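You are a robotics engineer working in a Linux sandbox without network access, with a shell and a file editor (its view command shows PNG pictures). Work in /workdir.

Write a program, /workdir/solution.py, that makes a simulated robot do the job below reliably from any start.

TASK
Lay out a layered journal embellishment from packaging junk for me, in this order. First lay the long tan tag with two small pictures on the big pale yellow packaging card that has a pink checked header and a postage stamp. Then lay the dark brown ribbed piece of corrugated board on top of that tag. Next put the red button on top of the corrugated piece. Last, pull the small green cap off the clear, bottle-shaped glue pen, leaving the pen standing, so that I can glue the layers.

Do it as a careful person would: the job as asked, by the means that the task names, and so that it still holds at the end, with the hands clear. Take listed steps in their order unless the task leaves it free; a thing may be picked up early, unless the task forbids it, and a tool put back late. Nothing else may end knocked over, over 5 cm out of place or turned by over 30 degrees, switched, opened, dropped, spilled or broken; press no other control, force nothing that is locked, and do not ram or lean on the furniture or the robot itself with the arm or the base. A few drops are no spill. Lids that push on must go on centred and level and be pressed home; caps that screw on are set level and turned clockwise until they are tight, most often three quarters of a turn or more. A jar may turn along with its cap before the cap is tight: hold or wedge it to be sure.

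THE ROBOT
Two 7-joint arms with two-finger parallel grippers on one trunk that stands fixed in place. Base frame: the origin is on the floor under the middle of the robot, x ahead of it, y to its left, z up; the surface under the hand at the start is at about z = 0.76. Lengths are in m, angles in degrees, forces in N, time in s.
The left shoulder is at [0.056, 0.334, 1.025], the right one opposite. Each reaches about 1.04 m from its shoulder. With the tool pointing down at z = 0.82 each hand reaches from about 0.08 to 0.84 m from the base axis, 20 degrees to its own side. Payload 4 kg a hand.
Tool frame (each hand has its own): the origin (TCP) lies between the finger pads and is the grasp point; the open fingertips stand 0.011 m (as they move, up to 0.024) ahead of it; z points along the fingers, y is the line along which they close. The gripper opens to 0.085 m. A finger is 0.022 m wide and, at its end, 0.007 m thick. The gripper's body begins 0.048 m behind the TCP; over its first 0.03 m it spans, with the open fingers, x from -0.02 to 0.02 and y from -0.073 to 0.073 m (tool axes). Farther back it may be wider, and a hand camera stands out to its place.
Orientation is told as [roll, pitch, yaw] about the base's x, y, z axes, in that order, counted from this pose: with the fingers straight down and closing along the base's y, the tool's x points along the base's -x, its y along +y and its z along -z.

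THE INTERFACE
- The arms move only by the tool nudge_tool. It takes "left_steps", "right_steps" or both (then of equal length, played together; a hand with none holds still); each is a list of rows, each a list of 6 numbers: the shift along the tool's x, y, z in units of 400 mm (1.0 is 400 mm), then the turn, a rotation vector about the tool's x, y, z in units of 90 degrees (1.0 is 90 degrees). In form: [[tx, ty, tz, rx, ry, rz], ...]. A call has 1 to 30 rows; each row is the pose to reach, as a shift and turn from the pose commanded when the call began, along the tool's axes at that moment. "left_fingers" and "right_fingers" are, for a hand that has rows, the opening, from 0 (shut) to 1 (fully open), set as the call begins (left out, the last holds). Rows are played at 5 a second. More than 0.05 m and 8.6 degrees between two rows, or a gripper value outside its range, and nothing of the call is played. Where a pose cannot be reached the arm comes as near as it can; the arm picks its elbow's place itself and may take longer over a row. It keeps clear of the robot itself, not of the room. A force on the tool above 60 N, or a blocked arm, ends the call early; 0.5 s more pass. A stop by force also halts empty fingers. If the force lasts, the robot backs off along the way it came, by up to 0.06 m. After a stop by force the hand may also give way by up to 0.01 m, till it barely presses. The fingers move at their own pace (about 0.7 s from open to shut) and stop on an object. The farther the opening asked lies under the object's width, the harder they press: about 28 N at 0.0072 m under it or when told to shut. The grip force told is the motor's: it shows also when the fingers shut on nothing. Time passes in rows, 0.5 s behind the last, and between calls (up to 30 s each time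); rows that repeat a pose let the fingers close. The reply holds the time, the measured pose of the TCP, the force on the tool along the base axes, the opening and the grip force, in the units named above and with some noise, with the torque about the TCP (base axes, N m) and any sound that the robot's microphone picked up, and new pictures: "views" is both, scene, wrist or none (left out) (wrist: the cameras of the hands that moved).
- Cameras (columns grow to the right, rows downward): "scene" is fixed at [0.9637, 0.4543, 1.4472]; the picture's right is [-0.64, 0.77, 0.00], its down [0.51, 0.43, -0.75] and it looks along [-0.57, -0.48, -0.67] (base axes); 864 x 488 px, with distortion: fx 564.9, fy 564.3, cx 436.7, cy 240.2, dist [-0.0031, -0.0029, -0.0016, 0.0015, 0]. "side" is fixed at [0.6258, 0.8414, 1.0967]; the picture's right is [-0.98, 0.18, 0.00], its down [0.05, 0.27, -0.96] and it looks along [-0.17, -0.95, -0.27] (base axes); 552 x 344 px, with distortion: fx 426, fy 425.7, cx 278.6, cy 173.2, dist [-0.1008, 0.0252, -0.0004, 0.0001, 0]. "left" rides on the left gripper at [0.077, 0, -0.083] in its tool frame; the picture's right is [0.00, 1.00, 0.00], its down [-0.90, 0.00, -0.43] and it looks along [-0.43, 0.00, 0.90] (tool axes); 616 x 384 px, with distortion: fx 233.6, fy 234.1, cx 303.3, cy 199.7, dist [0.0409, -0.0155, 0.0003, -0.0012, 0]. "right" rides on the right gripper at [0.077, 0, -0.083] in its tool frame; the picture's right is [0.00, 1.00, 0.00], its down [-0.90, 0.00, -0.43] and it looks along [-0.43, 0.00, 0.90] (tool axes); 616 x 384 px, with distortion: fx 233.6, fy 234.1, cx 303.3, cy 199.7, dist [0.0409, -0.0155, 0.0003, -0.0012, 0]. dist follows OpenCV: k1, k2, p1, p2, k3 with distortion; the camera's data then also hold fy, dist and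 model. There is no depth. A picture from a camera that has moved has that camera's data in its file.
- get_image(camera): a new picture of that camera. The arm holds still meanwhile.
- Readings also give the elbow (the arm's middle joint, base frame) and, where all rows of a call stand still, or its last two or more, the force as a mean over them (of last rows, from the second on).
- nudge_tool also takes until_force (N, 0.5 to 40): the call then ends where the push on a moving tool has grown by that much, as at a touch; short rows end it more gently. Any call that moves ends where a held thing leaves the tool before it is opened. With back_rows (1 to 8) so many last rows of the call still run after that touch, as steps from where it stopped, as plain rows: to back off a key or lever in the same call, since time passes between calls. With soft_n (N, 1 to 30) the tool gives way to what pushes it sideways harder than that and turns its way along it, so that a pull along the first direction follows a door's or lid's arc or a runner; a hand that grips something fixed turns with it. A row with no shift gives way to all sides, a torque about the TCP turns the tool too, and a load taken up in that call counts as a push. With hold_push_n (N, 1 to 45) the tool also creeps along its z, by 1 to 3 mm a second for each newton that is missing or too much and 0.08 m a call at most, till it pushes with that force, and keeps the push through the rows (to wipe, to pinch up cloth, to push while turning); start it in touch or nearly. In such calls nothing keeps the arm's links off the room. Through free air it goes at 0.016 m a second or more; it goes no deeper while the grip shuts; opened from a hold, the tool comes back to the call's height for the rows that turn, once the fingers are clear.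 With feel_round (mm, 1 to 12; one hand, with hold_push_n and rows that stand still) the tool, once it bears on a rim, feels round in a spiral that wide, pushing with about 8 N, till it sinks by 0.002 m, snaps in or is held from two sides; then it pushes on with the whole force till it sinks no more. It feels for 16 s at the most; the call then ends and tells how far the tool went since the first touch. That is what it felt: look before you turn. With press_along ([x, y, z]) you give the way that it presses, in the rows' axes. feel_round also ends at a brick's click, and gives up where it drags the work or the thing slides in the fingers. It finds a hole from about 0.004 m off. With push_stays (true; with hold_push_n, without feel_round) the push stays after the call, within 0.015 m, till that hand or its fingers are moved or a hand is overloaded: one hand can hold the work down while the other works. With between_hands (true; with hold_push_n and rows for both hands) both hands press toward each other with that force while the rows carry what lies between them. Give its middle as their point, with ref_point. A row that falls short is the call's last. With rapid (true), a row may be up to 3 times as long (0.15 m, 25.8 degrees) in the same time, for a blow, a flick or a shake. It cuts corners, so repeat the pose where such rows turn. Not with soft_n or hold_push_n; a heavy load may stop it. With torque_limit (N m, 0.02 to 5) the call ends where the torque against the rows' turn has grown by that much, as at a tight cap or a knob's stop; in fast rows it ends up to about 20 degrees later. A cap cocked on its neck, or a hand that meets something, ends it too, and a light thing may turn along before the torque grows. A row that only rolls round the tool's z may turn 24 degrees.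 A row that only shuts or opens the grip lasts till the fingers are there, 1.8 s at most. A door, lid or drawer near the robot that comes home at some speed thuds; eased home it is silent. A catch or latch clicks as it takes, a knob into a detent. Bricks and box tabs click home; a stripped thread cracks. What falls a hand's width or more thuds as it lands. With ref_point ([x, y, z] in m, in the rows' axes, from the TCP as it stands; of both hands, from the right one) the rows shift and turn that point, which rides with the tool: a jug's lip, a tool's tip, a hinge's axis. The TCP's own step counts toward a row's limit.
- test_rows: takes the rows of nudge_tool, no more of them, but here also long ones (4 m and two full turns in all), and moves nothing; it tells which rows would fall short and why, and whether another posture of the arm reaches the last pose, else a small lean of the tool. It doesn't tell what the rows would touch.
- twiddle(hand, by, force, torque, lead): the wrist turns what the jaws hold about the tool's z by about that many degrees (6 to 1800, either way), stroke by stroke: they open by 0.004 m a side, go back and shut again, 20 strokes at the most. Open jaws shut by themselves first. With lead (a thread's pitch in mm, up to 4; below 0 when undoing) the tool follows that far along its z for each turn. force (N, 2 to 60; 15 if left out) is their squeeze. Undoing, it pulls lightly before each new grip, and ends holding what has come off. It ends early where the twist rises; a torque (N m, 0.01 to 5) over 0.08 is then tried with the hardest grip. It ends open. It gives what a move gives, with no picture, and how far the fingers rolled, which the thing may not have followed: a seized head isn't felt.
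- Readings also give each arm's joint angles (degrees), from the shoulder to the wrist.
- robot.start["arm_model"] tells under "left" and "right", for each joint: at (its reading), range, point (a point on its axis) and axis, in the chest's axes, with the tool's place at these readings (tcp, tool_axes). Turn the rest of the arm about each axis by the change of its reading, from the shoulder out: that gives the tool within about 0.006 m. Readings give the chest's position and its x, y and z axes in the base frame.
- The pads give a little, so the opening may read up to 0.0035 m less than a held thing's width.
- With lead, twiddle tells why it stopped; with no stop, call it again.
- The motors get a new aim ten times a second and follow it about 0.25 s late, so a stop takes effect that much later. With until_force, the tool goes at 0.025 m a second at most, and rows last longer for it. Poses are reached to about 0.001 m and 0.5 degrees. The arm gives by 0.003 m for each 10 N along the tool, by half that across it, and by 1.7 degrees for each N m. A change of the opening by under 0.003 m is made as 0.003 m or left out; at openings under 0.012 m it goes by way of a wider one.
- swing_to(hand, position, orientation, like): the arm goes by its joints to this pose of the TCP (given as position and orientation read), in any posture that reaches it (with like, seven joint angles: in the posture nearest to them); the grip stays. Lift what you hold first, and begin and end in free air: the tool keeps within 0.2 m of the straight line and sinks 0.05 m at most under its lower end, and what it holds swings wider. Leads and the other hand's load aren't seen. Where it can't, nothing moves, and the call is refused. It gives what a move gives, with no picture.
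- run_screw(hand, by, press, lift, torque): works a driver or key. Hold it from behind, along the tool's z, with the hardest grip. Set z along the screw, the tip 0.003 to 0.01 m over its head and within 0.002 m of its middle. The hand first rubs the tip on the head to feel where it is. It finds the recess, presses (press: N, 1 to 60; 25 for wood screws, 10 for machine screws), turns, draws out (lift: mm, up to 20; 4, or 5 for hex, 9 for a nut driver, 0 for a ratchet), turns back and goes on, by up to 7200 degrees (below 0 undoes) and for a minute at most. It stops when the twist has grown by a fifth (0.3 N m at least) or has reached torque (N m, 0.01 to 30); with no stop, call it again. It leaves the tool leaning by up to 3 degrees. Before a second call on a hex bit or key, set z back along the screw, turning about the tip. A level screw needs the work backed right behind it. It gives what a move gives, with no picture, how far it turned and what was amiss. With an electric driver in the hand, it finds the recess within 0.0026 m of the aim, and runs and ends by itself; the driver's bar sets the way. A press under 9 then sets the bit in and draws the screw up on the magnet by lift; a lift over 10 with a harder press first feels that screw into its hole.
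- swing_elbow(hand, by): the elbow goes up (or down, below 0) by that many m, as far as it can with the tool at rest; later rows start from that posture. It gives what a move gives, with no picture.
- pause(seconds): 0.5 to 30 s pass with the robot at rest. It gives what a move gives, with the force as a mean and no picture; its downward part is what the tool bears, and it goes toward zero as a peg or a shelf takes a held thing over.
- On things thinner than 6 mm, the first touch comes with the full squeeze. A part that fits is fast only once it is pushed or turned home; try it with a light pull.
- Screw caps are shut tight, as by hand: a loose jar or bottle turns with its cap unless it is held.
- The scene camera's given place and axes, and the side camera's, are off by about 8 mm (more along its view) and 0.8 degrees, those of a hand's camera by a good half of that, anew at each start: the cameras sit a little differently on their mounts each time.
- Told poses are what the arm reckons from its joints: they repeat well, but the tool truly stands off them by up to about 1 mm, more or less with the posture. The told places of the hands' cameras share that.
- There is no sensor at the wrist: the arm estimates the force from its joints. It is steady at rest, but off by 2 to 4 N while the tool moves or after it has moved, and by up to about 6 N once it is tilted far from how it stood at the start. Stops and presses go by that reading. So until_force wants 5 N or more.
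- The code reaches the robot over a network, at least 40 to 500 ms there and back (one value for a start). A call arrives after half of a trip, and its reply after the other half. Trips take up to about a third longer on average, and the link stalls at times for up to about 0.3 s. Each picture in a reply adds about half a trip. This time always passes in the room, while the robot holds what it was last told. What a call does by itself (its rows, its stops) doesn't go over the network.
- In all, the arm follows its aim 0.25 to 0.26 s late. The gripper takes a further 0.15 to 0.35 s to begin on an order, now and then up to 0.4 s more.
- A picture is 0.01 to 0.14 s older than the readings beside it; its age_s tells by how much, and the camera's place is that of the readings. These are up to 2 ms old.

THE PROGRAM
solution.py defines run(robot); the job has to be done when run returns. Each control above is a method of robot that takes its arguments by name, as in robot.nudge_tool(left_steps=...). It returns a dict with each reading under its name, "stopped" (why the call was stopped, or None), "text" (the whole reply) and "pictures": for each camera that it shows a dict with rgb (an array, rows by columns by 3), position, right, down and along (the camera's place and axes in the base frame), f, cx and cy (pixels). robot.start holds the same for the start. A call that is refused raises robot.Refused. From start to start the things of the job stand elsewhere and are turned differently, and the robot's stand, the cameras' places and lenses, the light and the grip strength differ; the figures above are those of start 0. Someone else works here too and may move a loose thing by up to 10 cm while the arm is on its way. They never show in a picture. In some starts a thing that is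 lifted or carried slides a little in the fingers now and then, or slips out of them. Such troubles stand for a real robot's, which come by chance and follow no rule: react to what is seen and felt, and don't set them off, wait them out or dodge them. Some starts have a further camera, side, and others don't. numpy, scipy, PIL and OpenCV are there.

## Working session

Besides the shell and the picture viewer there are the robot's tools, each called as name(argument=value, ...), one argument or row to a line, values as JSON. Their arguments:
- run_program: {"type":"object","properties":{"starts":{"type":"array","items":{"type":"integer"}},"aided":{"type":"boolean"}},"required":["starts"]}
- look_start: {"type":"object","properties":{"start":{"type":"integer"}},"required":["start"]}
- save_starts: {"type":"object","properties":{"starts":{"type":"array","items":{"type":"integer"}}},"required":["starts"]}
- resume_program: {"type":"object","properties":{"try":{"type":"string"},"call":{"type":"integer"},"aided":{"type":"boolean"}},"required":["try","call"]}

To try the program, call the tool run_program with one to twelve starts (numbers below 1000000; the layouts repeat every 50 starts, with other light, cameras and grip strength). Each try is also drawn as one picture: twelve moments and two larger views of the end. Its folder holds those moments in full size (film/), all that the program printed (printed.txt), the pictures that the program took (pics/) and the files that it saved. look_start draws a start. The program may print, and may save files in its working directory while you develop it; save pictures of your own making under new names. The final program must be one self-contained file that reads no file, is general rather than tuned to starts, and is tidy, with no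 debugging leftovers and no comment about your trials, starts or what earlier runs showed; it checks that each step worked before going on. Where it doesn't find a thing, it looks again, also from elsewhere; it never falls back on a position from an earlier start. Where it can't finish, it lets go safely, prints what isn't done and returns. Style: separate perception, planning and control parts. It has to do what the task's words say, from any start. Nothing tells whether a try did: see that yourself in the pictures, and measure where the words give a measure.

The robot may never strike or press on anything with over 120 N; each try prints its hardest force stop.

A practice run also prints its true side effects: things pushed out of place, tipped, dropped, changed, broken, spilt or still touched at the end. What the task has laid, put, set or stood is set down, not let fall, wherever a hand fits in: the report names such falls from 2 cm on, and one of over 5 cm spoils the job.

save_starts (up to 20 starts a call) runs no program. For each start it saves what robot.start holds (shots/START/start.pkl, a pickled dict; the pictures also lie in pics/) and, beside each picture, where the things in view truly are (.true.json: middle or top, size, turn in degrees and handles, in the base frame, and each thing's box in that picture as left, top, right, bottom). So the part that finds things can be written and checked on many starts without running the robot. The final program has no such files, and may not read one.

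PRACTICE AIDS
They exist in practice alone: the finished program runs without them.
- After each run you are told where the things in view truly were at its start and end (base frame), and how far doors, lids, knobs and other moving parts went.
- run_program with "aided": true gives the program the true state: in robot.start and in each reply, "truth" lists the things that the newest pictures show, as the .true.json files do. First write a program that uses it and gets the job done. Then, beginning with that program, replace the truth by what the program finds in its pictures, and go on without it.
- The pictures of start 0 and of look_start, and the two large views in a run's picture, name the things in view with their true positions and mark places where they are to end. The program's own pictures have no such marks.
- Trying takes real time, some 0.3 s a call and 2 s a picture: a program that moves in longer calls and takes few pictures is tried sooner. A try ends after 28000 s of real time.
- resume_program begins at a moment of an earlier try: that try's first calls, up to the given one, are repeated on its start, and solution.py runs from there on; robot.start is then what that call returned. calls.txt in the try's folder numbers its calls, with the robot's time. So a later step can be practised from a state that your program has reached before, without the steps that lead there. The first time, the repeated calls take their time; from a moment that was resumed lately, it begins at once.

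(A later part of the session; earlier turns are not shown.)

```bash
cd /workdir; ls; ls runs | tail; cat runs/015_start4/log.txt | cut -c1-220 | head -150
```

```text
__pycache__
dev
pics
runs
shots
solution.py
src
start0
011_start11
012_start4
013_start4
014_start0
014_start1
014_start2
014_start3
014_start5
014_start6
015_start4
  1 t4 swing<park<survey r [0.4003, -0.4399, 0.9997] [0, 0, -120] Fz -0.1 w 0.0853 0.1 q [-27, 10, -10, 105, 2, 65, 76] 
  2 t8 swing<park<free_arm l [0.4002, 0.4403, 0.9997] [0, 0, 120] Fz 0.1 w 0.0853 0.1 q [-5, 10, 16, 105, -3, 66, 82] 
  3 t11 move<travel<views_from r [0.5197, -0.2823, 0.9967] [0, 0, -90] Fz 0.5 w 0.0853 0.1 q [-6, 25, -18, 86, 8, 71, 77] 
  5 t14 move<travel<views_from r [0.5013, -0.0928, 0.9182] [0, 0, -130] Fz 0.9 w 0.0853 0.1 q [21, 33, -11, 86, 7, 62, 17] 
  7 t17 move<travel<views_from r [0.3866, -0.1603, 0.9867] [0, 0, -180] Fz -0.2 w 0.0853 0.1 q [25, 12, -2, 105, 0, 63, -28] 
  9 t20 move<travel<views_from r [0.4732, -0.0945, 0.8474] [0, 0, 120] Fz 1.3 w 0.0853 0.1 q [35, 35, 8, 97, -6, 48, -85] 
 10    mount [-2.6  4.5  8.9] [0.52 0.06 0.25] 369
 11 t25 park<free_arm<views_from r [0.4731, -0.0948, 0.97] [0, 0, 120] Fz 0.4 w 0.0853 0.0 q [36, 26, 9, 87, -4, 67, -86] 
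 12 t34 swing<park<free_arm r [0.4002, -0.4399, 1.0002] [0, 0, -120] Fz -0.1 w 0.0853 0.1 q [-24, 10, -7, 104, 1, 66, 77] 
 13 t37 move<travel<views_from l [0.5204, 0.282, 0.9966] [0, 0, 90] Fz 0.5 w 0.0853 0.0 q [10, 23, 6, 86, -2, 71, 86] 
 15 t40 move<travel<views_from l [0.5029, 0.0932, 0.917] [0, 0, 130] Fz 1.3 w 0.0853 0.1 q [35, 33, 10, 87, -6, 61, 27] 
 17 t42 move<travel<views_from l [0.3862, 0.1606, 0.9881] [0, 0, -180] Fz -0.5 w 0.0853 0.1 q [43, 12, 20, 105, -5, 64, -22] 
 19 t46 move<travel<views_from l [0.4742, 0.0941, 0.8472] [0, 0, -120] Fz 0.6 w 0.0853 0.0 q [47, 37, 27, 98, -21, 50, -72] 
 20    mount [0.2 1.2 2. ] [-0.03  0.   -0.09] 380
 20    edge 0.3993679050851334
 21 t55 move<travel<views_from l [0.6863, 0.1459, 0.9874] [0, 0, 170] Fz 0.3 w 0.0853 0.1 q [20, 54, 14, 32, -12, 95, -2] 
 23 t58 move<travel<views_from l [0.691, 0.0808, 1.0042] [-5, 4, 100] Fz 0.4 w 0.0853 0.0 q [22, 52, 3, 33, -3, 89, 60] 
 24    find tag 0.27 [0.47, -0.158, 0.76] 14 err [-1.6, 4.4] -0.2
 24    find card 0.27 [0.77, 0.148, 0.76] 5 err [2.7, 2.1] 0.1
 24    find corrugated piece 0.27 [0.489, -0.038, 0.76] 125 err [-1.2, 1.0] -0.1
 24    find red button 0.27 [0.578, -0.197, 0.76] -0 err [-0.6, 1.3] 0.0
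 24    find cap None err False
 24 >> Done: looking over the table.
 25 t77 move<travel<locate l [0.7253, 0.1594, 0.9163] [0, 1, 166] Fz 0.3 w 0.0853 0.0 q [3, 69, -63, 29, 57, 96, -15] 
 26    find card 0.14 [0.771, 0.147, 0.76] 6 err [3.6, 1.7] 0.5
 27 t80 park<free_arm<locate l [0.4999, 0.1601, 0.9712] [0, 1, 166] Fz -0.9 w 0.0853 0.0 q [-18, 46, -76, 87, 46, 81, -45] 
 28 t87 swing<park<free_arm l [0.4003, 0.4404, 1.0004] [0, 0, 120] Fz -0.9 w 0.0853 0.1 q [-6, 10, 14, 105, -2, 66, 81] 
 29 t90 move<travel<locate r [0.43, -0.1756, 0.9161] [0, 0, -157] Fz 0.6 w 0.0853 0.1 q [26, 21, 5, 106, -2, 53, 2] 
 30    find tag 0.14 [0.469, -0.159, 0.76] 14 err [-2.1, 3.9] -0.1
 31 t93 move<travel<locate r [0.4302, -0.1759, 0.9183] [0, 0, -157] Fz 0.4 w 0.0853 0.1 q [26, 21, 5, 106, -2, 53, 3] 
 32    find tag 0.14 [0.469, -0.159, 0.76] 14 err [-2.0, 4.3] -0.1
 32    plan ('right', 0.066, [[0.469, -0.159, 284.372], [0.45, -0.231, 225.872]])
 33 t98 move<travel<hover r [0.4574, -0.1116, 0.8073] [0, 0, -75] Fz 0.8 w 0.0663 0.4 q [21, 38, -12, 103, 12, 40, 66] 
 34    find tag 0.04 none
 34 >> Trouble: the tag is no longer where it was.
 35 t101 recover<attempt<run r [0.4574, -0.1116, 0.8574] [0, 0, -75] Fz -0.2 w 0.066 0.0 q [20, 33, -14, 101, 10, 47, 67] 
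 36 t102 park<recover<attempt r [0.4573, -0.1113, 0.9702] [0, 0, -75] Fz 0.4 w 0.0663 0.1 q [18, 24, -16, 91, 7, 65, 69] 
 37 t105 swing<park<recover r [0.4001, -0.4397, 1.0004] [0, 0, -120] Fz 0.2 w 0.0663 0.1 q [-24, 10, -7, 104, 1, 66, 76] 
 38 t107 recover<attempt<run l [0.3998, 0.4401, 1.0498] [0, 0, 120] Fz -0.3 w 0.0853 0.1 q [-6, 7, 14, 98, -2, 75, 80] 
 39 t108 swing<park<recover l [0.3996, 0.4396, 0.9999] [0, 0, 120] Fz 0.4 w 0.0853 0.0 q [-7, 10, 13, 105, -2, 66, 81] 
 40 t116 move<travel<locate l [0.7265, 0.1597, 0.916] [0, 1, 165] Fz 1.2 w 0.0853 0.1 q [29, 71, 86, 31, -77, 104, 17] 
 41    find card 0.14 [0.771, 0.148, 0.76] 5 err [3.4, 2.0] 0.4
 42 t119 park<free_arm<locate l [0.5, 0.1594, 0.97] [0, 1, 165] Fz 0.7 w 0.0853 0.1 q [65, 59, 100, 90, -59, 98, 45] 
 43 t123 swing<park<free_arm l [0.4, 0.4399, 1.0003] [0, 0, 120] Fz -1.6 w 0.0853 0.1 q [-2, 10, 19, 105, -4, 66, 82] 
 44 t127 move<travel<locate r [0.4299, -0.1759, 0.9164] [0, 0, -157] Fz 0.2 w 0.0853 0.2 q [25, 21, 3, 106, -2, 53, 2] 
 45    find tag 0.14 [0.47, -0.159, 0.76] 14 err [-1.9, 4.2] -0.2
 46 t129 move<travel<locate r [0.4299, -0.1761, 0.9181] [0, 0, -157] Fz 0.7 w 0.0853 0.1 q [25, 21, 3, 106, -2, 53, 2] 
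 47    find tag 0.14 [0.469, -0.159, 0.76] 14 err [-2.2, 4.0] -0.1
 47    plan ('right', 0.066, [[0.469, -0.159, 284.376], [0.45, -0.231, 225.876]])
 48 t134 move<travel<hover r [0.4576, -0.1111, 0.807] [0, 0, -76] Fz 0.0 w 0.0663 0.0 q [20, 38, -13, 103, 13, 40, 64] 
 48       ~ piece of inked [0.491, -0.024, 0.761] 48.0 1 [0.758, 0.764]
 49       ~ piece of inked [0.508, 0.011, 0.761] 53.0 1 [0.758, 0.764]
 49    find tag 0.04 none
 49 >> Trouble: the tag is no longer where it was.
 50 t137 recover<attempt<run r [0.4575, -0.1116, 0.8573] [0, 0, -76] Fz 0.8 w 0.0663 0.1 q [19, 33, -14, 101, 11, 47, 65] 
 51 t138 park<recover<attempt r [0.4578, -0.1122, 0.9706] [1, 0, -76] Fz 0.7 w 0.066 0.1 q [17, 24, -17, 91, 8, 65, 68] 
 52 t141 swing<park<recover r [0.3996, -0.4407, 0.9999] [0, 0, -120] Fz 0.5 w 0.0663 0.1 q [-24, 10, -7, 105, 1, 65, 77] 
 53 t143 recover<attempt<run l [0.3999, 0.4396, 1.0497] [0, 0, 120] Fz 0.6 w 0.0853 0.1 q [-2, 7, 18, 98, -2, 75, 81] 
 54 t144 swing<park<recover l [0.3997, 0.4401, 1.0] [0, 0, 120] Fz 1.2 w 0.0853 0.0 q [-3, 10, 18, 105, -4, 66, 82] 
 55 t152 move<travel<locate l [0.7256, 0.1593, 0.9154] [0, 1, 165] Fz 0.8 w 0.0853 0.1 q [6, 65, -44, 29, 39, 92, -11] 
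 56    find card 0.14 [0.771, 0.147, 0.76] 6 err [3.6, 1.9] 0.6
 57 t155 park<free_arm<locate l [0.5002, 0.1598, 0.9701] [0, 1, 166] Fz 1.3 w 0.0853 0.0 q [-11, 35, -54, 87, 30, 72, -32] 
 58 t162 swing<park<free_arm l [0.3998, 0.4403, 1.0004] [0, 0, 120] Fz 0.5 w 0.0853 0.0 q [-5, 10, 16, 105, -3, 66, 81] 
 59 t165 move<travel<locate r [0.429, -0.1759, 0.9165] [0, 0, -157] Fz 0.4 w 0.0853 0.0 q [25, 21, 4, 106, -2, 53, 2] 
 60    find tag 0.14 [0.469, -0.159, 0.76] 14 err [-2.0, 4.0] -0.2
 61 t167 move<travel<locate r [0.43, -0.1754, 0.9166] [0, 0, -157] Fz -0.2 w 0.0853 0.0 q [25, 21, 4, 106, -2, 53, 2] 
 62    find tag 0.14 [0.469, -0.159, 0.76] 14 err [-2.3, 4.2] -0.2
 62    plan ('right', 0.066, [[0.469, -0.159, 284.337], [0.45, -0.231, 225.837]])
 63 t173 move<travel<hover r [0.4564, -0.112, 0.808] [0, 0, -76] Fz 0.8 w 0.066 0.1 q [20, 38, -13, 103, 13, 40, 64] 
 64    find tag 0.04 none
 64 >> Trouble: the tag is no longer where it was.
 65 t175 recover<attempt<run r [0.4564, -0.1123, 0.8585] [0, 0, -76] Fz -0.6 w 0.0663 0.1 q [19, 33, -15, 101, 11, 48, 65] 
 66 t177 park<recover<attempt r [0.4572, -0.1128, 0.9704] [0, 0, -76] Fz 0.1 w 0.066 0.1 q [17, 24, -17, 91, 8, 66, 68] 
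 67 t180 swing<park<recover r [0.3995, -0.4399, 1.0002] [0, 0, -120] Fz -0.1 w 0.0663 0.0 q [-22, 10, -5, 105, 1, 65, 77] 
 68 t182 recover<attempt<run l [0.3998, 0.4397, 1.0507] [0, 0, 120] Fz -1.9 w 0.0853 0.2 q [-4, 7, 16, 98, -2, 75, 80] 
 69 t183 swing<park<recover l [0.4, 0.4397, 0.9994] [0, 0, 120] Fz 1.0 w 0.0853 0.1 q [-5, 10, 15, 105, -3, 66, 81] 
 70 t191 move<travel<locate l [0.7274, 0.1607, 0.9195] [0, 1, 166] Fz -0.2 w 0.0853 0.0 q [6, 65, -45, 28, 40, 92, -11] 
 71    find card 0.14 [0.771, 0.147, 0.76] 6 err [3.6, 1.5] 0.7
 72 t195 park<free_arm<locate l [0.5007, 0.1601, 0.9696] [0, 1, 165] Fz 0.4 w 0.0853 0.0 q [-12, 36, -55, 88, 31, 72, -33] 
 73 t201 swing<park<free_arm l [0.4008, 0.4398, 0.9999] [0, 0, 120] Fz 0.3 w 0.0853 0.0 q [-6, 10, 14, 105, -2, 66, 81] 
 74 t205 move<travel<locate r [0.4284, -0.1758, 0.9165] [0, 0, -157] Fz 1.5 w 0.0853 0.0 q [25, 21, 3, 106, -2, 53, 2] 
 75    find tag 0.14 [0.469, -0.159, 0.76] 14 err [-2.1, 4.1] -0.1
 76 t207 move<travel<locate r [0.4297, -0.1754, 0.9184] [0, 0, -157] Fz 1.2 w 0.0853 0.1 q [25, 21, 3, 107, -1, 52, 2] 
 77    find tag 0.14 [0.469, -0.159, 0.76] 14 err [-2.3, 4.2] -0.1
 77    plan ('right', 0.066, [[0.469, -0.159, 284.361], [0.45, -0.231, 225.861]])
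 78 t213 move<travel<hover r [0.4572, -0.1122, 0.8073] [0, 0, -76] Fz 1.3 w 0.0663 0.0 q [20, 38, -13, 103, 13, 40, 64] 
 79    find tag 0.04 none
 79 >> Trouble: the tag is no longer where it was.
 80 t215 recover<attempt<run r [0.4571, -0.1126, 0.8579] [0, 0, -76] Fz -1.0 w 0.0663 0.1 q [18, 33, -15, 101, 11, 47, 66] 
 81 t216 park<recover<attempt r [0.4576, -0.1124, 0.9694] [0, 0, -76] Fz 0.1 w 0.066 0.0 q [16, 25, -18, 91, 8, 65, 68] 
 82 t219 swing<park<recover r [0.4003, -0.4406, 1.0002] [0, 0, -120] Fz 1.0 w 0.0663 0.0 q [-24, 10, -6, 104, 1, 66, 77] 
 83 t222 recover<attempt<run l [0.4, 0.4404, 1.0493] [0, 0, 120] Fz 0.5 w 0.0853 0.0 q [-6, 7, 14, 98, -2, 75, 80] 
 84 t223 swing<park<recover l [0.4004, 0.4404, 0.9999] [0, 0, 120] Fz 0.7 w 0.0853 0.0 q [-6, 10, 14, 105, -3, 66, 81] 
 85 t231 move<travel<locate l [0.7259, 0.16, 0.916] [0, 1, 166] Fz 1.2 w 0.0853 0.1 q [5, 66, -48, 29, 43, 93, -12] 
 86    find card 0.14 [0.771, 0.147, 0.76] 5 err [3.7, 1.8] 0.4
 87 t234 park<free_arm<locate l [0.5002, 0.1599, 0.9705] [0, 1, 166] Fz -0.3 w 0.0853 0.0 q [-14, 38, -60, 87, 34, 73, -36] 
 88 t241 swing<park<free_arm l [0.3998, 0.4401, 0.9994] [0, 0, 120] Fz -0.5 w 0.0853 0.0 q [-3, 10, 17, 105, -3, 66, 82] 
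 89 t244 move<travel<locate r [0.4297, -0.1757, 0.9164] [0, 0, -157] Fz 1.3 w 0.0853 0.2 q [27, 21, 5, 107, -2, 52, 3] 
 90    find tag 0.14 [0.469, -0.159, 0.76] 14 err [-2.2, 4.1] -0.2
 91 t247 move<travel<locate r [0.4292, -0.1751, 0.9176] [0, 0, -157] Fz 0.5 w 0.0853 0.1 q [26, 21, 5, 106, -3, 53, 3] 
 92    find tag 0.14 [0.469, -0.159, 0.76] 14 err [-2.1, 4.1] -0.1
 92    plan ('right', 0.066, [[0.469, -0.159, 284.357], [0.45, -0.231, 225.857]])
 93 t252 move<travel<hover r [0.458, -0.113, 0.807] [0, 0, -76] Fz 1.5 w 0.0663 0.0 q [21, 38, -12, 103, 11, 40, 65] 
 94    find tag 0.04 none
 94 >> Trouble: the tag is no longer where it was.
 95 t254 recover<attempt<run r [0.4579, -0.1125, 0.8575] [0, 0, -76] Fz 0.2 w 0.0663 0.0 q [20, 33, -13, 100, 10, 48, 66] 
 96 t256 park<recover<attempt r [0.4576, -0.1127, 0.9703] [0, 0, -76] Fz -0.9 w 0.066 0.0 q [18, 24, -16, 91, 7, 66, 69] 
 97 t258 swing<park<recover r [0.4, -0.4404, 1.0002] [0, 0, -120] Fz 0.3 w 0.0663 0.1 q [-23, 10, -6, 104, 1, 66, 77] 
 98 t260 recover<attempt<run l [0.3998, 0.4402, 1.05] [0, 0, 120] Fz 0.3 w 0.0853 0.2 q [-3, 7, 17, 98, -2, 75, 81] 
 99 t262 swing<park<recover l [0.4003, 0.4399, 0.9997] [0, 0, 120] Fz 1.9 w 0.0853 0.0 q [-4, 10, 17, 105, -3, 66, 82] 
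 99 >> Stopped: the tag is no longer where it was. Not done: laying the tag on the card; laying the corrugated piece on the tag; putting the red button on the piece; pulling the cap off the glue pen.
```

```bash
cd /workdir; cat src/a_head.py src/b_camera.py
```

```text
"""Lays a tag on a card, a piece of corrugated board on the tag and a button on the piece, then uncaps the glue pen.

Lengths are in metres, angles in degrees and forces in newtons; places are in the robot's base frame.
The parts are: geometry, perception (pictures to things), planning (things to poses), control (poses to motion)
and the job itself.
"""
from collections import namedtuple
from functools import cached_property
from itertools import combinations, product

import cv2
import numpy as np
from scipy.optimize import least_squares
from scipy.spatial.transform import Rotation

# ======================================================================================================================
# Geometry
# ======================================================================================================================

TABLE = 0.7603
UP = np.array([0.0, 0.0, 1.0])
TOOL_DOWN = np.diag([-1.0, 1.0, -1.0])
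FULL_OPENING = 0.085
FINGER_WIDTH, FINGER_THICKNESS = 0.022, 0.007
CAMERA_ON_TOOL = np.array([0.077, 0.0, -0.083])

Pose = namedtuple("Pose", "position angles")  # of the TCP; angles are roll, pitch and yaw


class Trouble(Exception):
    """A step cannot be carried on."""


def heading(angle):
    """The level unit vector at this angle from the base's x axis."""
    return np.array([np.cos(np.radians(angle)), np.sin(np.radians(angle)), 0.0])


def bearing(vector):
    return float(np.degrees(np.arctan2(vector[1], vector[0])))


def wrap(angle, about=0.0, period=360.0):
    """The equivalent angle that lies nearest to `about`."""
    return (angle - about + period / 2) % period - period / 2 + about


def at_height(point, z):
    return np.array([point[0], point[1], z])


def level_distance(a, b):
    return float(np.hypot(a[0] - b[0], a[1] - b[1]))


def tool_axes(angles):
    """The tool's x, y and z axes, as columns."""
    return Rotation.from_euler("xyz", angles, degrees=True).as_matrix() @ TOOL_DOWN


def shifted(pose, shift):
    return Pose(pose.position + shift, pose.angles)


def tip_length(opening):
    """How far the fingertips stand ahead of the TCP."""
    return float(np.interp(opening, [0.0, 0.0205, 0.0355, 0.0505, 0.0655, 0.0752, 0.0853],
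                           [0.0241, 0.0240, 0.0229, 0.0209, 0.0175, 0.0146, 0.0108]))


# ======================================================================================================================
# Perception: cameras
# ======================================================================================================================

class View:
    """A picture of a hand's camera. `mount` corrects the camera's told place: a shift and a turn in its own axes."""

    def __init__(self, picture, hand, opening, mount):
        self.picture, self.hand, self.opening = picture, hand, opening
        self.rgb = np.asarray(picture["rgb"], np.uint8)
        told = np.array([picture["right"], picture["down"], picture["along"]], float).T
        self.axes = told @ Rotation.from_rotvec(mount[3:], degrees=True).as_matrix()
        self.position = np.asarray(picture["position"], float) + told @ mount[:3]
        self.matrix = np.array([[picture["f"], 0, picture["cx"]],
                                [0, picture.get("fy", picture["f"]), picture["cy"]], [0, 0, 1.0]])
        self.distortion = np.asarray(picture.get("dist", np.zeros(5)), float)

    def remounted(self, mount):
        return View(self.picture, self.hand, self.opening, mount)

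    def pixels(self, points):
        """Where these points show; those outside the lens's field get a place outside the picture."""
        local = (np.asarray(points) - self.position) @ self.axes
        x, y = (np.clip(local[..., k] / np.maximum(local[..., 2], 1e-6), -5, 5) for k in (0, 1))
        k1, k2, p1, p2, k3 = self.distortion
        r2 = np.minimum(x * x + y * y, 3.0)
        radial = 1 + r2 * (k1 + r2 * (k2 + r2 * k3))
        bent = np.stack([x * radial + 2 * p1 * x * y + p2 * (r2 + 2 * x * x),
                         y * radial + p1 * (r2 + 2 * y * y) + 2 * p2 * x * y], -1)
        return bent * np.diag(self.matrix)[:2] + self.matrix[:2, 2]

    def rays(self, pixels):
        flat = cv2.undistortPoints(np.asarray(pixels, float).reshape(-1, 1, 2), self.matrix, self.distortion)[:, 0]
        rays = np.c_[flat, np.ones(len(flat))] @ self.axes.T
        return rays / np.linalg.norm(rays, axis=1, keepdims=True)

    def on_plane(self, pixels, z):
        rays = self.rays(pixels)
        return self.position + rays * ((z - self.position[2]) / rays[:, 2:])

    @cached_property
    def unhidden(self):
        """The pixels that the hand's own fingers leave free."""
        free = np.zeros(self.rgb.shape[:2], np.uint8)
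        free[3:-3, 3:-3] = 1
        inner, tip = self.opening / 2 - 0.003, tip_length(self.opening) + 0.003
        finger = [(0.014, inner, tip), (0.014, inner + 0.015, tip), (0.014, inner, -0.04), (0.024, inner + 0.04, -0.03)]
        links = [(0.022, inner, -0.02), (0.024, inner + 0.04, -0.02), (0.028, 0.0, -0.045), (0.028, 0.085, -0.045)]
        for solid, side in product((finger, links), (-1, 1)):
            corners = np.array([(face * x, side * y, z) for x, y, z in solid for face in (-1, 1)])
            outline = self.pixels(self.hand.position + corners @ tool_axes(self.hand.angles).T)
            cv2.fillConvexPoly(free, cv2.convexHull(np.int32(outline)), 0)
        return free

    @cached_property
    def table_tone(self):
        """Redness, yellowness and brightness of the pale table top in this picture's light."""
        rgb = cv2.blur(self.rgb, (3, 3))[self.unhidden > 0][::7]
        tone = tones(rgb)
        pale = (np.abs(tone[:, 0] - 0.09) < 0.12) & (np.abs(tone[:, 1] - 0.08) < 0.1) & (tone[:, 2] > 4.3)
        for chosen in (pale & (rgb.max(axis=1) < 250), pale):
            if chosen.sum() > 200:
                return np.array([*np.median(tone[chosen, :2], axis=0), np.median(tone[pale, 2])])
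        return np.median(tone, axis=0)


def tones(rgb):
    """Redness, yellowness and brightness on a log scale, on which a change of light only adds a constant."""
    red, green, blue = np.moveaxis(np.log(np.asarray(rgb, np.float32) + 4), -1, 0)
    return np.stack([red - green, green - blue, green], -1)


class Plan:
    """A view redrawn from straight above, for things that lie at height z. Rows run along x, columns along y."""

    def __init__(self, view, centre, reach, z=TABLE, cell=0.001):
        self.view, self.z, self.cell = view, z, cell
        self.origin = np.asarray(centre[:2], float) - reach
        size = np.int32(np.round(2 * np.broadcast_to(reach, 2) / cell)) + 1
        self.points = self.places(np.stack(np.meshgrid(np.arange(size[1]), np.arange(size[0])), -1))
        source = view.pixels(self.points).astype(np.float32)
        self.rgb = cv2.remap(cv2.GaussianBlur(view.rgb, (0, 0), 0.7), source, None, cv2.INTER_LINEAR)
        self.seen = cv2.remap(view.unhidden, source, None, cv2.INTER_NEAREST) > 0

    def places(self, cells):
        """The points of cells given as (column, row)."""
        flat = self.origin + np.asarray(cells, float)[..., ::-1] * self.cell
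        return np.concatenate([flat, np.full(flat.shape[:-1] + (1,), self.z)], -1)

    def sample(self, layer, points):
        """A layer's values at a table of points; zero outside the plan."""
        cells = ((points[..., :2] - self.origin) / self.cell)[..., ::-1]
        return cv2.remap(layer.astype(np.float32), cells.astype(np.float32), None, cv2.INTER_LINEAR)

    @cached_property
    def colour(self):
        """How much redder, yellower and darker each cell is than the table would be there, shadows allowed for."""
        red, yellow, light = np.moveaxis(tones(self.rgb) - self.view.table_tone, -1, 0).astype(np.float32)
        red = np.where(self.rgb[..., 0] > 251, np.maximum(red, 0), red)
        yellow = np.where(self.rgb[..., 1] > 251, np.maximum(yellow + 0.04, 0), yellow)
        ground = np.float32(self.seen & (np.abs(red) < 0.045) & (np.abs(yellow - 0.09) < 0.14) & (light > -0.6))
        spread = 0.015 / self.cell
        lit = cv2.GaussianBlur(ground * (light - 0.45 * yellow), (0, 0), spread)
        return red, yellow, lit / (cv2.GaussianBlur(ground, (0, 0), spread) + 0.002) - light


def grain(plan):
    """The fine pattern of a plan, freed of shading and contrast."""
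    grey = cv2.GaussianBlur(np.log(plan.rgb.mean(axis=2) + 8), (0, 0), 1.0)
    fine = grey - cv2.GaussianBlur(grey, (0, 0), 6)
    spread = np.sqrt(cv2.GaussianBlur(fine * fine, (0, 0), 8)) + 0.01
    return np.clip(128 + 50 * fine / spread, 0, 255).astype(np.uint8)


def shared_spots(first, second):
    """The pixels of two plans' views that show the same spots."""
    both = cv2.erode(np.uint8(first.seen & second.seen), np.ones((51, 51), np.uint8))
    a, b = grain(first), grain(second)
    spots = cv2.goodFeaturesToTrack(a, 300, 0.03, 10, mask=both, blockSize=11)
    if spots is None:
        return [], []
    there, found, _ = cv2.calcOpticalFlowPyrLK(a, b, spots, None, winSize=(31, 31), maxLevel=2)
    back, _, _ = cv2.calcOpticalFlowPyrLK(b, a, there, None, winSize=(31, 31), maxLevel=2)
    good = (found[:, 0] > 0) & (np.linalg.norm(back - spots, axis=2)[:, 0] < 0.3)
    good &= np.linalg.norm(there - spots, axis=2)[:, 0] < 30
    return first.view.pixels(first.places(spots[good, 0])), second.view.pixels(second.places(there[good, 0]))


def fit_mount(views, centre):
    """The camera's offset from its told place that makes these views of the table agree, and how many spots do."""
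    usual = np.array([0.004] * 3 + [0.5] * 3)

    def gaps(trial):
        return np.concatenate([a.remounted(trial).on_plane(p, TABLE) - b.remounted(trial).on_plane(q, TABLE)
                               for a, b, p, q in pairs])[:, :2]

    def cost(scaled, tolerance):
        errors = gaps(scaled * usual) / tolerance
        squares = np.sum(errors ** 2, axis=1, keepdims=True) + 1e-9
        return np.r_[(errors * np.sqrt(np.log1p(squares) / squares)).ravel(), 2 * scaled]

    mount = np.zeros(6)
    for tolerances in ((0.003, 0.001), (0.001,), (0.0005,)):
        plans = [Plan(view.remounted(mount), centre, 0.22) for view in views]
        pairs = [(a.view, b.view, *shared_spots(a, b)) for a, b in combinations(plans, 2)]
        pairs = [pair for pair in pairs if len(pair[2])]
        if not pairs:
            return mount, 0
        for tolerance in tolerances:
            mount = least_squares(cost, mount / usual, args=(tolerance,), xtol=1e-3).x * usual
    return mount, int(np.sum(np.linalg.norm(gaps(mount), axis=1) < 0.001))
```

```bash
cd /workdir; cat src/c_things.py
```

```text
# ======================================================================================================================
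# Perception: things
# ======================================================================================================================

def ramp(value, low, high):
    """-1 at `low`, rising to 1 at `high`."""
    return np.clip(2 * (value - low) / (high - low) - 1, -1, 1)


def is_red(red, yellow, dark):
    return np.minimum(ramp(red, 0.2, 0.42), ramp(yellow, -0.1, 0.0))


def is_brown(red, yellow, dark):
    return np.minimum.reduce([ramp(dark, 0.42, 0.62), ramp(yellow, 0.04, 0.14), ramp(red, 0.32, 0.22)])


def is_tan(red, yellow, dark):
    """Dark cells count neither way, since the piece and the button may lie on the tag."""
    tan = np.minimum.reduce([ramp(red + yellow + 0.3 * dark, 0.21, 0.35), ramp(red, 0.24, 0.17), ramp(red, -0.05, 0.02)])
    return tan * (1 - ramp(dark, 0.5, 0.7)) / 2


def is_yellow(red, yellow, dark):
    """Warmer cells count neither way, since the other layers may lie on the card."""
    pale = np.minimum(ramp(yellow, 0.05, 0.14), ramp(red, -0.12, -0.06))
    return pale * (1 - ramp(red + 0.3 * dark, 0.05, 0.12)) / 2


def box(x_from, x_to, y_from, y_to):
    return np.array([(x_from, y_from), (x_to, y_from), (x_to, y_to), (x_from, y_to)])


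# A flat thing: its outline about its middle (anticlockwise), the patches in it that have other colours, its thickness,
# the test for its colour, the share of its face that must show that colour and the turns in which it is looked for.
Shape = namedtuple("Shape", "name outline patches thickness colour least_shown turns")

TAG_HALF_LENGTH, TAG_HALF_WIDTH = 0.071, 0.0312
CARD_HALF_LENGTH, CARD_HALF_WIDTH = 0.095, 0.0625  # of the yellow part
TAG = Shape("tag", box(-TAG_HALF_LENGTH, TAG_HALF_LENGTH, -TAG_HALF_WIDTH, TAG_HALF_WIDTH),
            [box(-0.02, 0.016, -0.023, 0.012), box(0.026, 0.07, -0.023, 0.012), box(0.036, 0.07, 0.012, 0.029)],
            0.001, is_tan, 0.35, range(0, 360, 6))
CARD = Shape("card", box(-CARD_HALF_LENGTH, CARD_HALF_LENGTH, -CARD_HALF_WIDTH, CARD_HALF_WIDTH), [],
             0.002, is_yellow, 0.4, range(-90, 90, 4))
PIECE = Shape("corrugated piece", np.array([(-0.041, -0.0237), (0.0495, -0.009), (0.052, 0.0088), (-0.034, 0.0228)]), [],
              0.0025, is_brown, 0.6, range(0, 360, 8))
BUTTON = Shape("red button", 0.008 * np.array([heading(angle)[:2] for angle in range(0, 360, 30)]), [],
               0.0025, is_red, 0.7, [0])
CAP_HEIGHT = 0.11  # of the cap's middle over the pen's foot


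class Place(namedtuple("Place", "centre angle")):
    """Where a flat thing lies: its middle, at the height of what bears it, and the direction of its x axis."""

    def carry(self, points):
        """Points of the thing's own frame in the base frame."""
        return self.centre + points[..., :1] * heading(self.angle) + points[..., 1:2] * heading(self.angle + 90)

    def local(self, point):
        return np.array([(point - self.centre) @ heading(self.angle + turn) for turn in (0, 90)])


def stencils(shape, angle, cell):
    """Masks of the thing's plain face, of its patches and of a band round it, as they lie in a plan."""
    band = int(round(0.008 / cell))
    radius = int(np.linalg.norm(shape.outline, axis=1).max() / cell) + band + 2

    def drawn(polygons):
        mask = np.zeros((2 * radius + 1,) * 2, np.uint8)
        for polygon in polygons:
            corners = Place(np.zeros(3), angle).carry(polygon)[:, 1::-1] / cell + radius
            cv2.fillPoly(mask, [np.int32(np.round(corners * 16))], 1, shift=4)
        return mask

    whole, patches = drawn([shape.outline]), drawn(shape.patches)
    gap = cv2.distanceTransform(1 - whole, cv2.DIST_L2, 3)
    return np.float32(cv2.erode(whole, None) > patches), np.float32(patches), np.float32((gap > 0) & (gap <= band))


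def match_shape(plan, shape, edge, least_seen):
    """The place in the plan that agrees best with the thing's form and colour, and how well; or None."""
    usable = plan.seen & (plan.points[..., 0] > edge + 0.001)
    fit, seen = np.float32(shape.colour(*plan.colour) * usable), np.float32(usable)
    best, cell, angle = 0.0, None, None
    for turn in shape.turns:
        face, patches, band = stencils(shape, turn, plan.cell)
        weights = face / face.sum() - 0.7 * band / band.sum() - 0.2 * patches / max(patches.sum(), 1)
        scores = cv2.filter2D(fit, -1, weights, borderType=cv2.BORDER_CONSTANT)
        scores -= 0.35 * cv2.filter2D(seen, -1, np.abs(weights), borderType=cv2.BORDER_CONSTANT)
        _, score, _, peak = cv2.minMaxLoc(scores)
        if score > best:
            best, cell, angle = score, peak, turn
    if cell is None:
        return None
    face, _, band = stencils(shape, angle, plan.cell)
    size = len(face)
    fit, seen, on_table = (np.pad(layer, size // 2)[cell[1]:cell[1] + size, cell[0]:cell[0] + size]
                           for layer in (fit, seen, np.float32(plan.points[..., 0] > edge)))
    face_seen, band_seen = np.sum(face * seen), np.sum(band * seen)
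    if face_seen < max(least_seen * np.sum(face * on_table), 0.3 * face.sum()):
        return None
    if band_seen < 0.8 * least_seen * np.sum(band * on_table) or np.sum(band * fit) > -0.45 * band_seen:
        return None
    agreeing, against = np.sum(face * np.maximum(fit, 0)), np.sum(face * np.maximum(-fit, 0))
    if agreeing < shape.least_shown * face_seen or against > 0.2 * agreeing:
        return None
    return best, Place(at_height(plan.places(cell), plan.z - shape.thickness), float(angle))


def fit_outline(plan, shape, place, edge):
    """Moves a rough place till the thing's outline lies on the edges that the plan shows."""
    ends = np.roll(shape.outline, -1, axis=0)
    spots, normals = [], []
    for start, end in zip(shape.outline, ends):
        length = np.linalg.norm(end - start)
        count = int(np.ceil(length / 0.004))
        spots += [start + (end - start) * (k + 0.5) / count for k in range(count)]
        normals += [np.array([end[1] - start[1], start[0] - end[0]]) / length] * count
    spots, normals = np.array(spots), np.array(normals)
    ink = -np.log(cv2.GaussianBlur(plan.rgb[..., 2].astype(np.float32), (0, 0), 0.8) + 4)
    usable = plan.seen & (plan.points[..., 0] > edge + 0.001)
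    levers = np.c_[normals, spots[:, 0] * normals[:, 1] - spots[:, 1] * normals[:, 0]]
    for span in (0.006, 0.004, 0.003):
        offsets = np.arange(-span, span + 1e-6, 0.00025)
        probes = place.carry(spots[:, None] + offsets[:, None] * normals[:, None])
        drop = -np.gradient(plan.sample(ink, probes), axis=1) * 4
        drop *= plan.sample(usable, probes).min(axis=1, keepdims=True) > 0.99
        peak = drop.max(axis=1, keepdims=True)
        crest = np.maximum(drop - 0.7 * peak, 0) + 1e-9
        shifts = crest @ offsets / crest.sum(axis=1)
        trust = np.clip(peak[:, 0] / 0.04, 0, 1) ** 2
        step = np.zeros(3)
        for _ in range(6):
            weights = trust / (1 + ((levers @ step - shifts) / 0.001) ** 2)
            step = np.linalg.solve(levers.T * weights @ levers + np.diag([0.1, 0.1, 1e-4]), levers.T @ (weights * shifts))
        place = Place(place.carry(step[:2]), place.angle + np.degrees(step[2]))
    return place


def find_flat(views, shape, edge, centre, reach, least_seen):
    """Where the thing lies within `reach` of `centre` and at its height; None if no view shows that share of it."""
    z, size = centre[2] + shape.thickness, np.linalg.norm(shape.outline, axis=1).max()
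    cell = float(np.interp(size, [0.01, 0.05, 0.11], [0.0013, 0.002, 0.004]))
    matches = [(match_shape(Plan(view, centre, reach + size + 0.01, z, cell), shape, edge, least_seen), view)
               for view in views]
    matches = [(*match, view) for match, view in matches if match]
    if not matches:
        return None
    _, rough, view = max(matches, key=lambda match: match[0])
    return fit_outline(Plan(view, rough.centre, size + 0.015, z), shape, rough, edge)


def find_table_edge(views):
    """The x of the table's near edge, which runs along y: there the pale top ends and the floor shows."""
    steps = 0
    for view in views:
        plan = Plan(view, (0.35, view.position[1]), np.array([0.2, 0.3]))
        red, yellow, dark = plan.colour
        bare = np.minimum(ramp(np.abs(red) + np.abs(yellow), 0.3, 0.06), ramp(dark, 0.9, 0.2))
        steps = steps + np.sum((bare[3:] - bare[:-3]) * (plan.seen[3:] & plan.seen[:-3]), axis=1)
    if steps.max() < 150:
        return None
    return float(plan.origin[0] + plan.cell * (1.5 + np.average(np.arange(len(steps)),
                                                                 weights=np.maximum(steps - 0.7 * steps.max(), 0))))


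class TableMap:
    """Which parts of the table have been seen bare."""
    CENTRE, REACH, CELL = np.array([0.55, 0.0]), np.array([0.4, 0.7]), 0.002

    def __init__(self, edge):
        self.edge, self.origin = edge, self.CENTRE - self.REACH
        self.bare = np.zeros(np.int32(np.round(2 * self.REACH / self.CELL)) + 1, bool)

    def update(self, view):
        plan = Plan(view, self.CENTRE, self.REACH, cell=self.CELL)
        red, yellow, dark = (cv2.medianBlur(layer.astype(np.float32), 3) for layer in plan.colour)
        steep = np.linalg.norm(plan.points - view.position, axis=2) < 2 * (view.position[2] - TABLE)
        fresh = plan.seen & steep
        self.bare[fresh] = ((np.abs(red) < 0.1) & (np.abs(yellow) < 0.1) & (dark < 0.4))[fresh]

    def clearance(self, without=()):
        """A function that gives the distance from points to the nearest thing, leaving out these (shape, place) pairs."""
        free = np.uint8(self.bare)
        for shape, place in without:
            corners = np.int32(np.round((place.carry(shape.outline)[:, 1::-1] - self.origin[::-1]) / self.CELL))
            cv2.fillPoly(free, [corners], 1)
            cv2.polylines(free, [corners], True, 1, 6)
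        rim = int((self.edge + 0.004 - self.origin[0]) / self.CELL)
        free[:rim] = 1
        gaps = cv2.distanceTransform(free, cv2.DIST_L2, 5) * self.CELL

        def gap_at(points):
            cells = np.int32((points[..., :2] - self.origin) / self.CELL + 0.5)
            return gaps[np.clip(cells[..., 0], 0, gaps.shape[0] - 1), np.clip(cells[..., 1], 0, gaps.shape[1] - 1)]

        return gap_at


def green_spots(view):
    """The bright green patches in a view, each as its ray and its apparent width in radians."""
    red, yellow, light = np.moveaxis(tones(cv2.GaussianBlur(view.rgb, (0, 0), 0.7)) - view.table_tone, -1, 0)
    green = np.uint8((red < -0.38) & (yellow > 0.06) & (light > -1.1)) & view.unhidden
    _, labels, stats, middles = cv2.connectedComponentsWithStats(cv2.morphologyEx(green, cv2.MORPH_CLOSE, None))
    spots = []
    for label, (stat, middle) in enumerate(zip(stats, middles)):
        if label and stat[cv2.CC_STAT_AREA] >= 25 and np.percentile(light[labels == label], 75) > -0.75:
            ray = view.rays(middle)[0]
            spots.append((ray, np.sqrt(stat[cv2.CC_STAT_AREA] * (ray @ view.axes[:, 2]) ** 3) / view.matrix[0, 0]))
    return spots


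def find_cap(views):
    """The middle of the green cap on the standing pen, from the two views that fix it best; or None."""
    best, cap = 0.0, None
    sights = [(view.position, *spot) for view in views for spot in green_spots(view)]
    for pair in combinations(sights, 2):
        spread = np.linalg.norm(np.cross(pair[0][1], pair[1][1]))
        if spread < 0.25 or np.linalg.norm(pair[0][0] - pair[1][0]) < 0.04:
            continue
        across = [np.eye(3) - np.outer(ray, ray) for _, ray, _ in pair]
        point = np.linalg.solve(sum(across), sum(m @ origin for m, (origin, _, _) in zip(across, pair)))
        miss = np.linalg.norm(across[0] @ (point - pair[0][0]))
        sized = all(0.009 < width * (point - origin) @ ray < 0.021 for origin, ray, width in pair)
        if sized and miss < 0.004 and abs(point[2] - TABLE - CAP_HEIGHT) < 0.015 and spread / (miss + 0.002) > best:
            best, cap = spread / (miss + 0.002), point
    return cap


def shows_green_at(view, point):
    offset = point - view.position
    return any(np.linalg.norm(np.cross(ray, offset)) < 0.008 for ray, _ in green_spots(view))


def likeness(first, second, foot, top):
    """How alike two views from about one place show an upright thing between these points, from -1 to 1."""
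    across = heading(bearing(foot - first.position) + 90) * np.linspace(-0.022, 0.022, 44)[:, None]
    points = np.linspace(foot, top, 100)[:, None] + across
    a, b = (cv2.remap(view.rgb, view.pixels(points).astype(np.float32), None, cv2.INTER_AREA) for view in (first, second))
    return float(cv2.matchTemplate(b, a[4:-4, 6:-6], cv2.TM_CCOEFF_NORMED).max())
```

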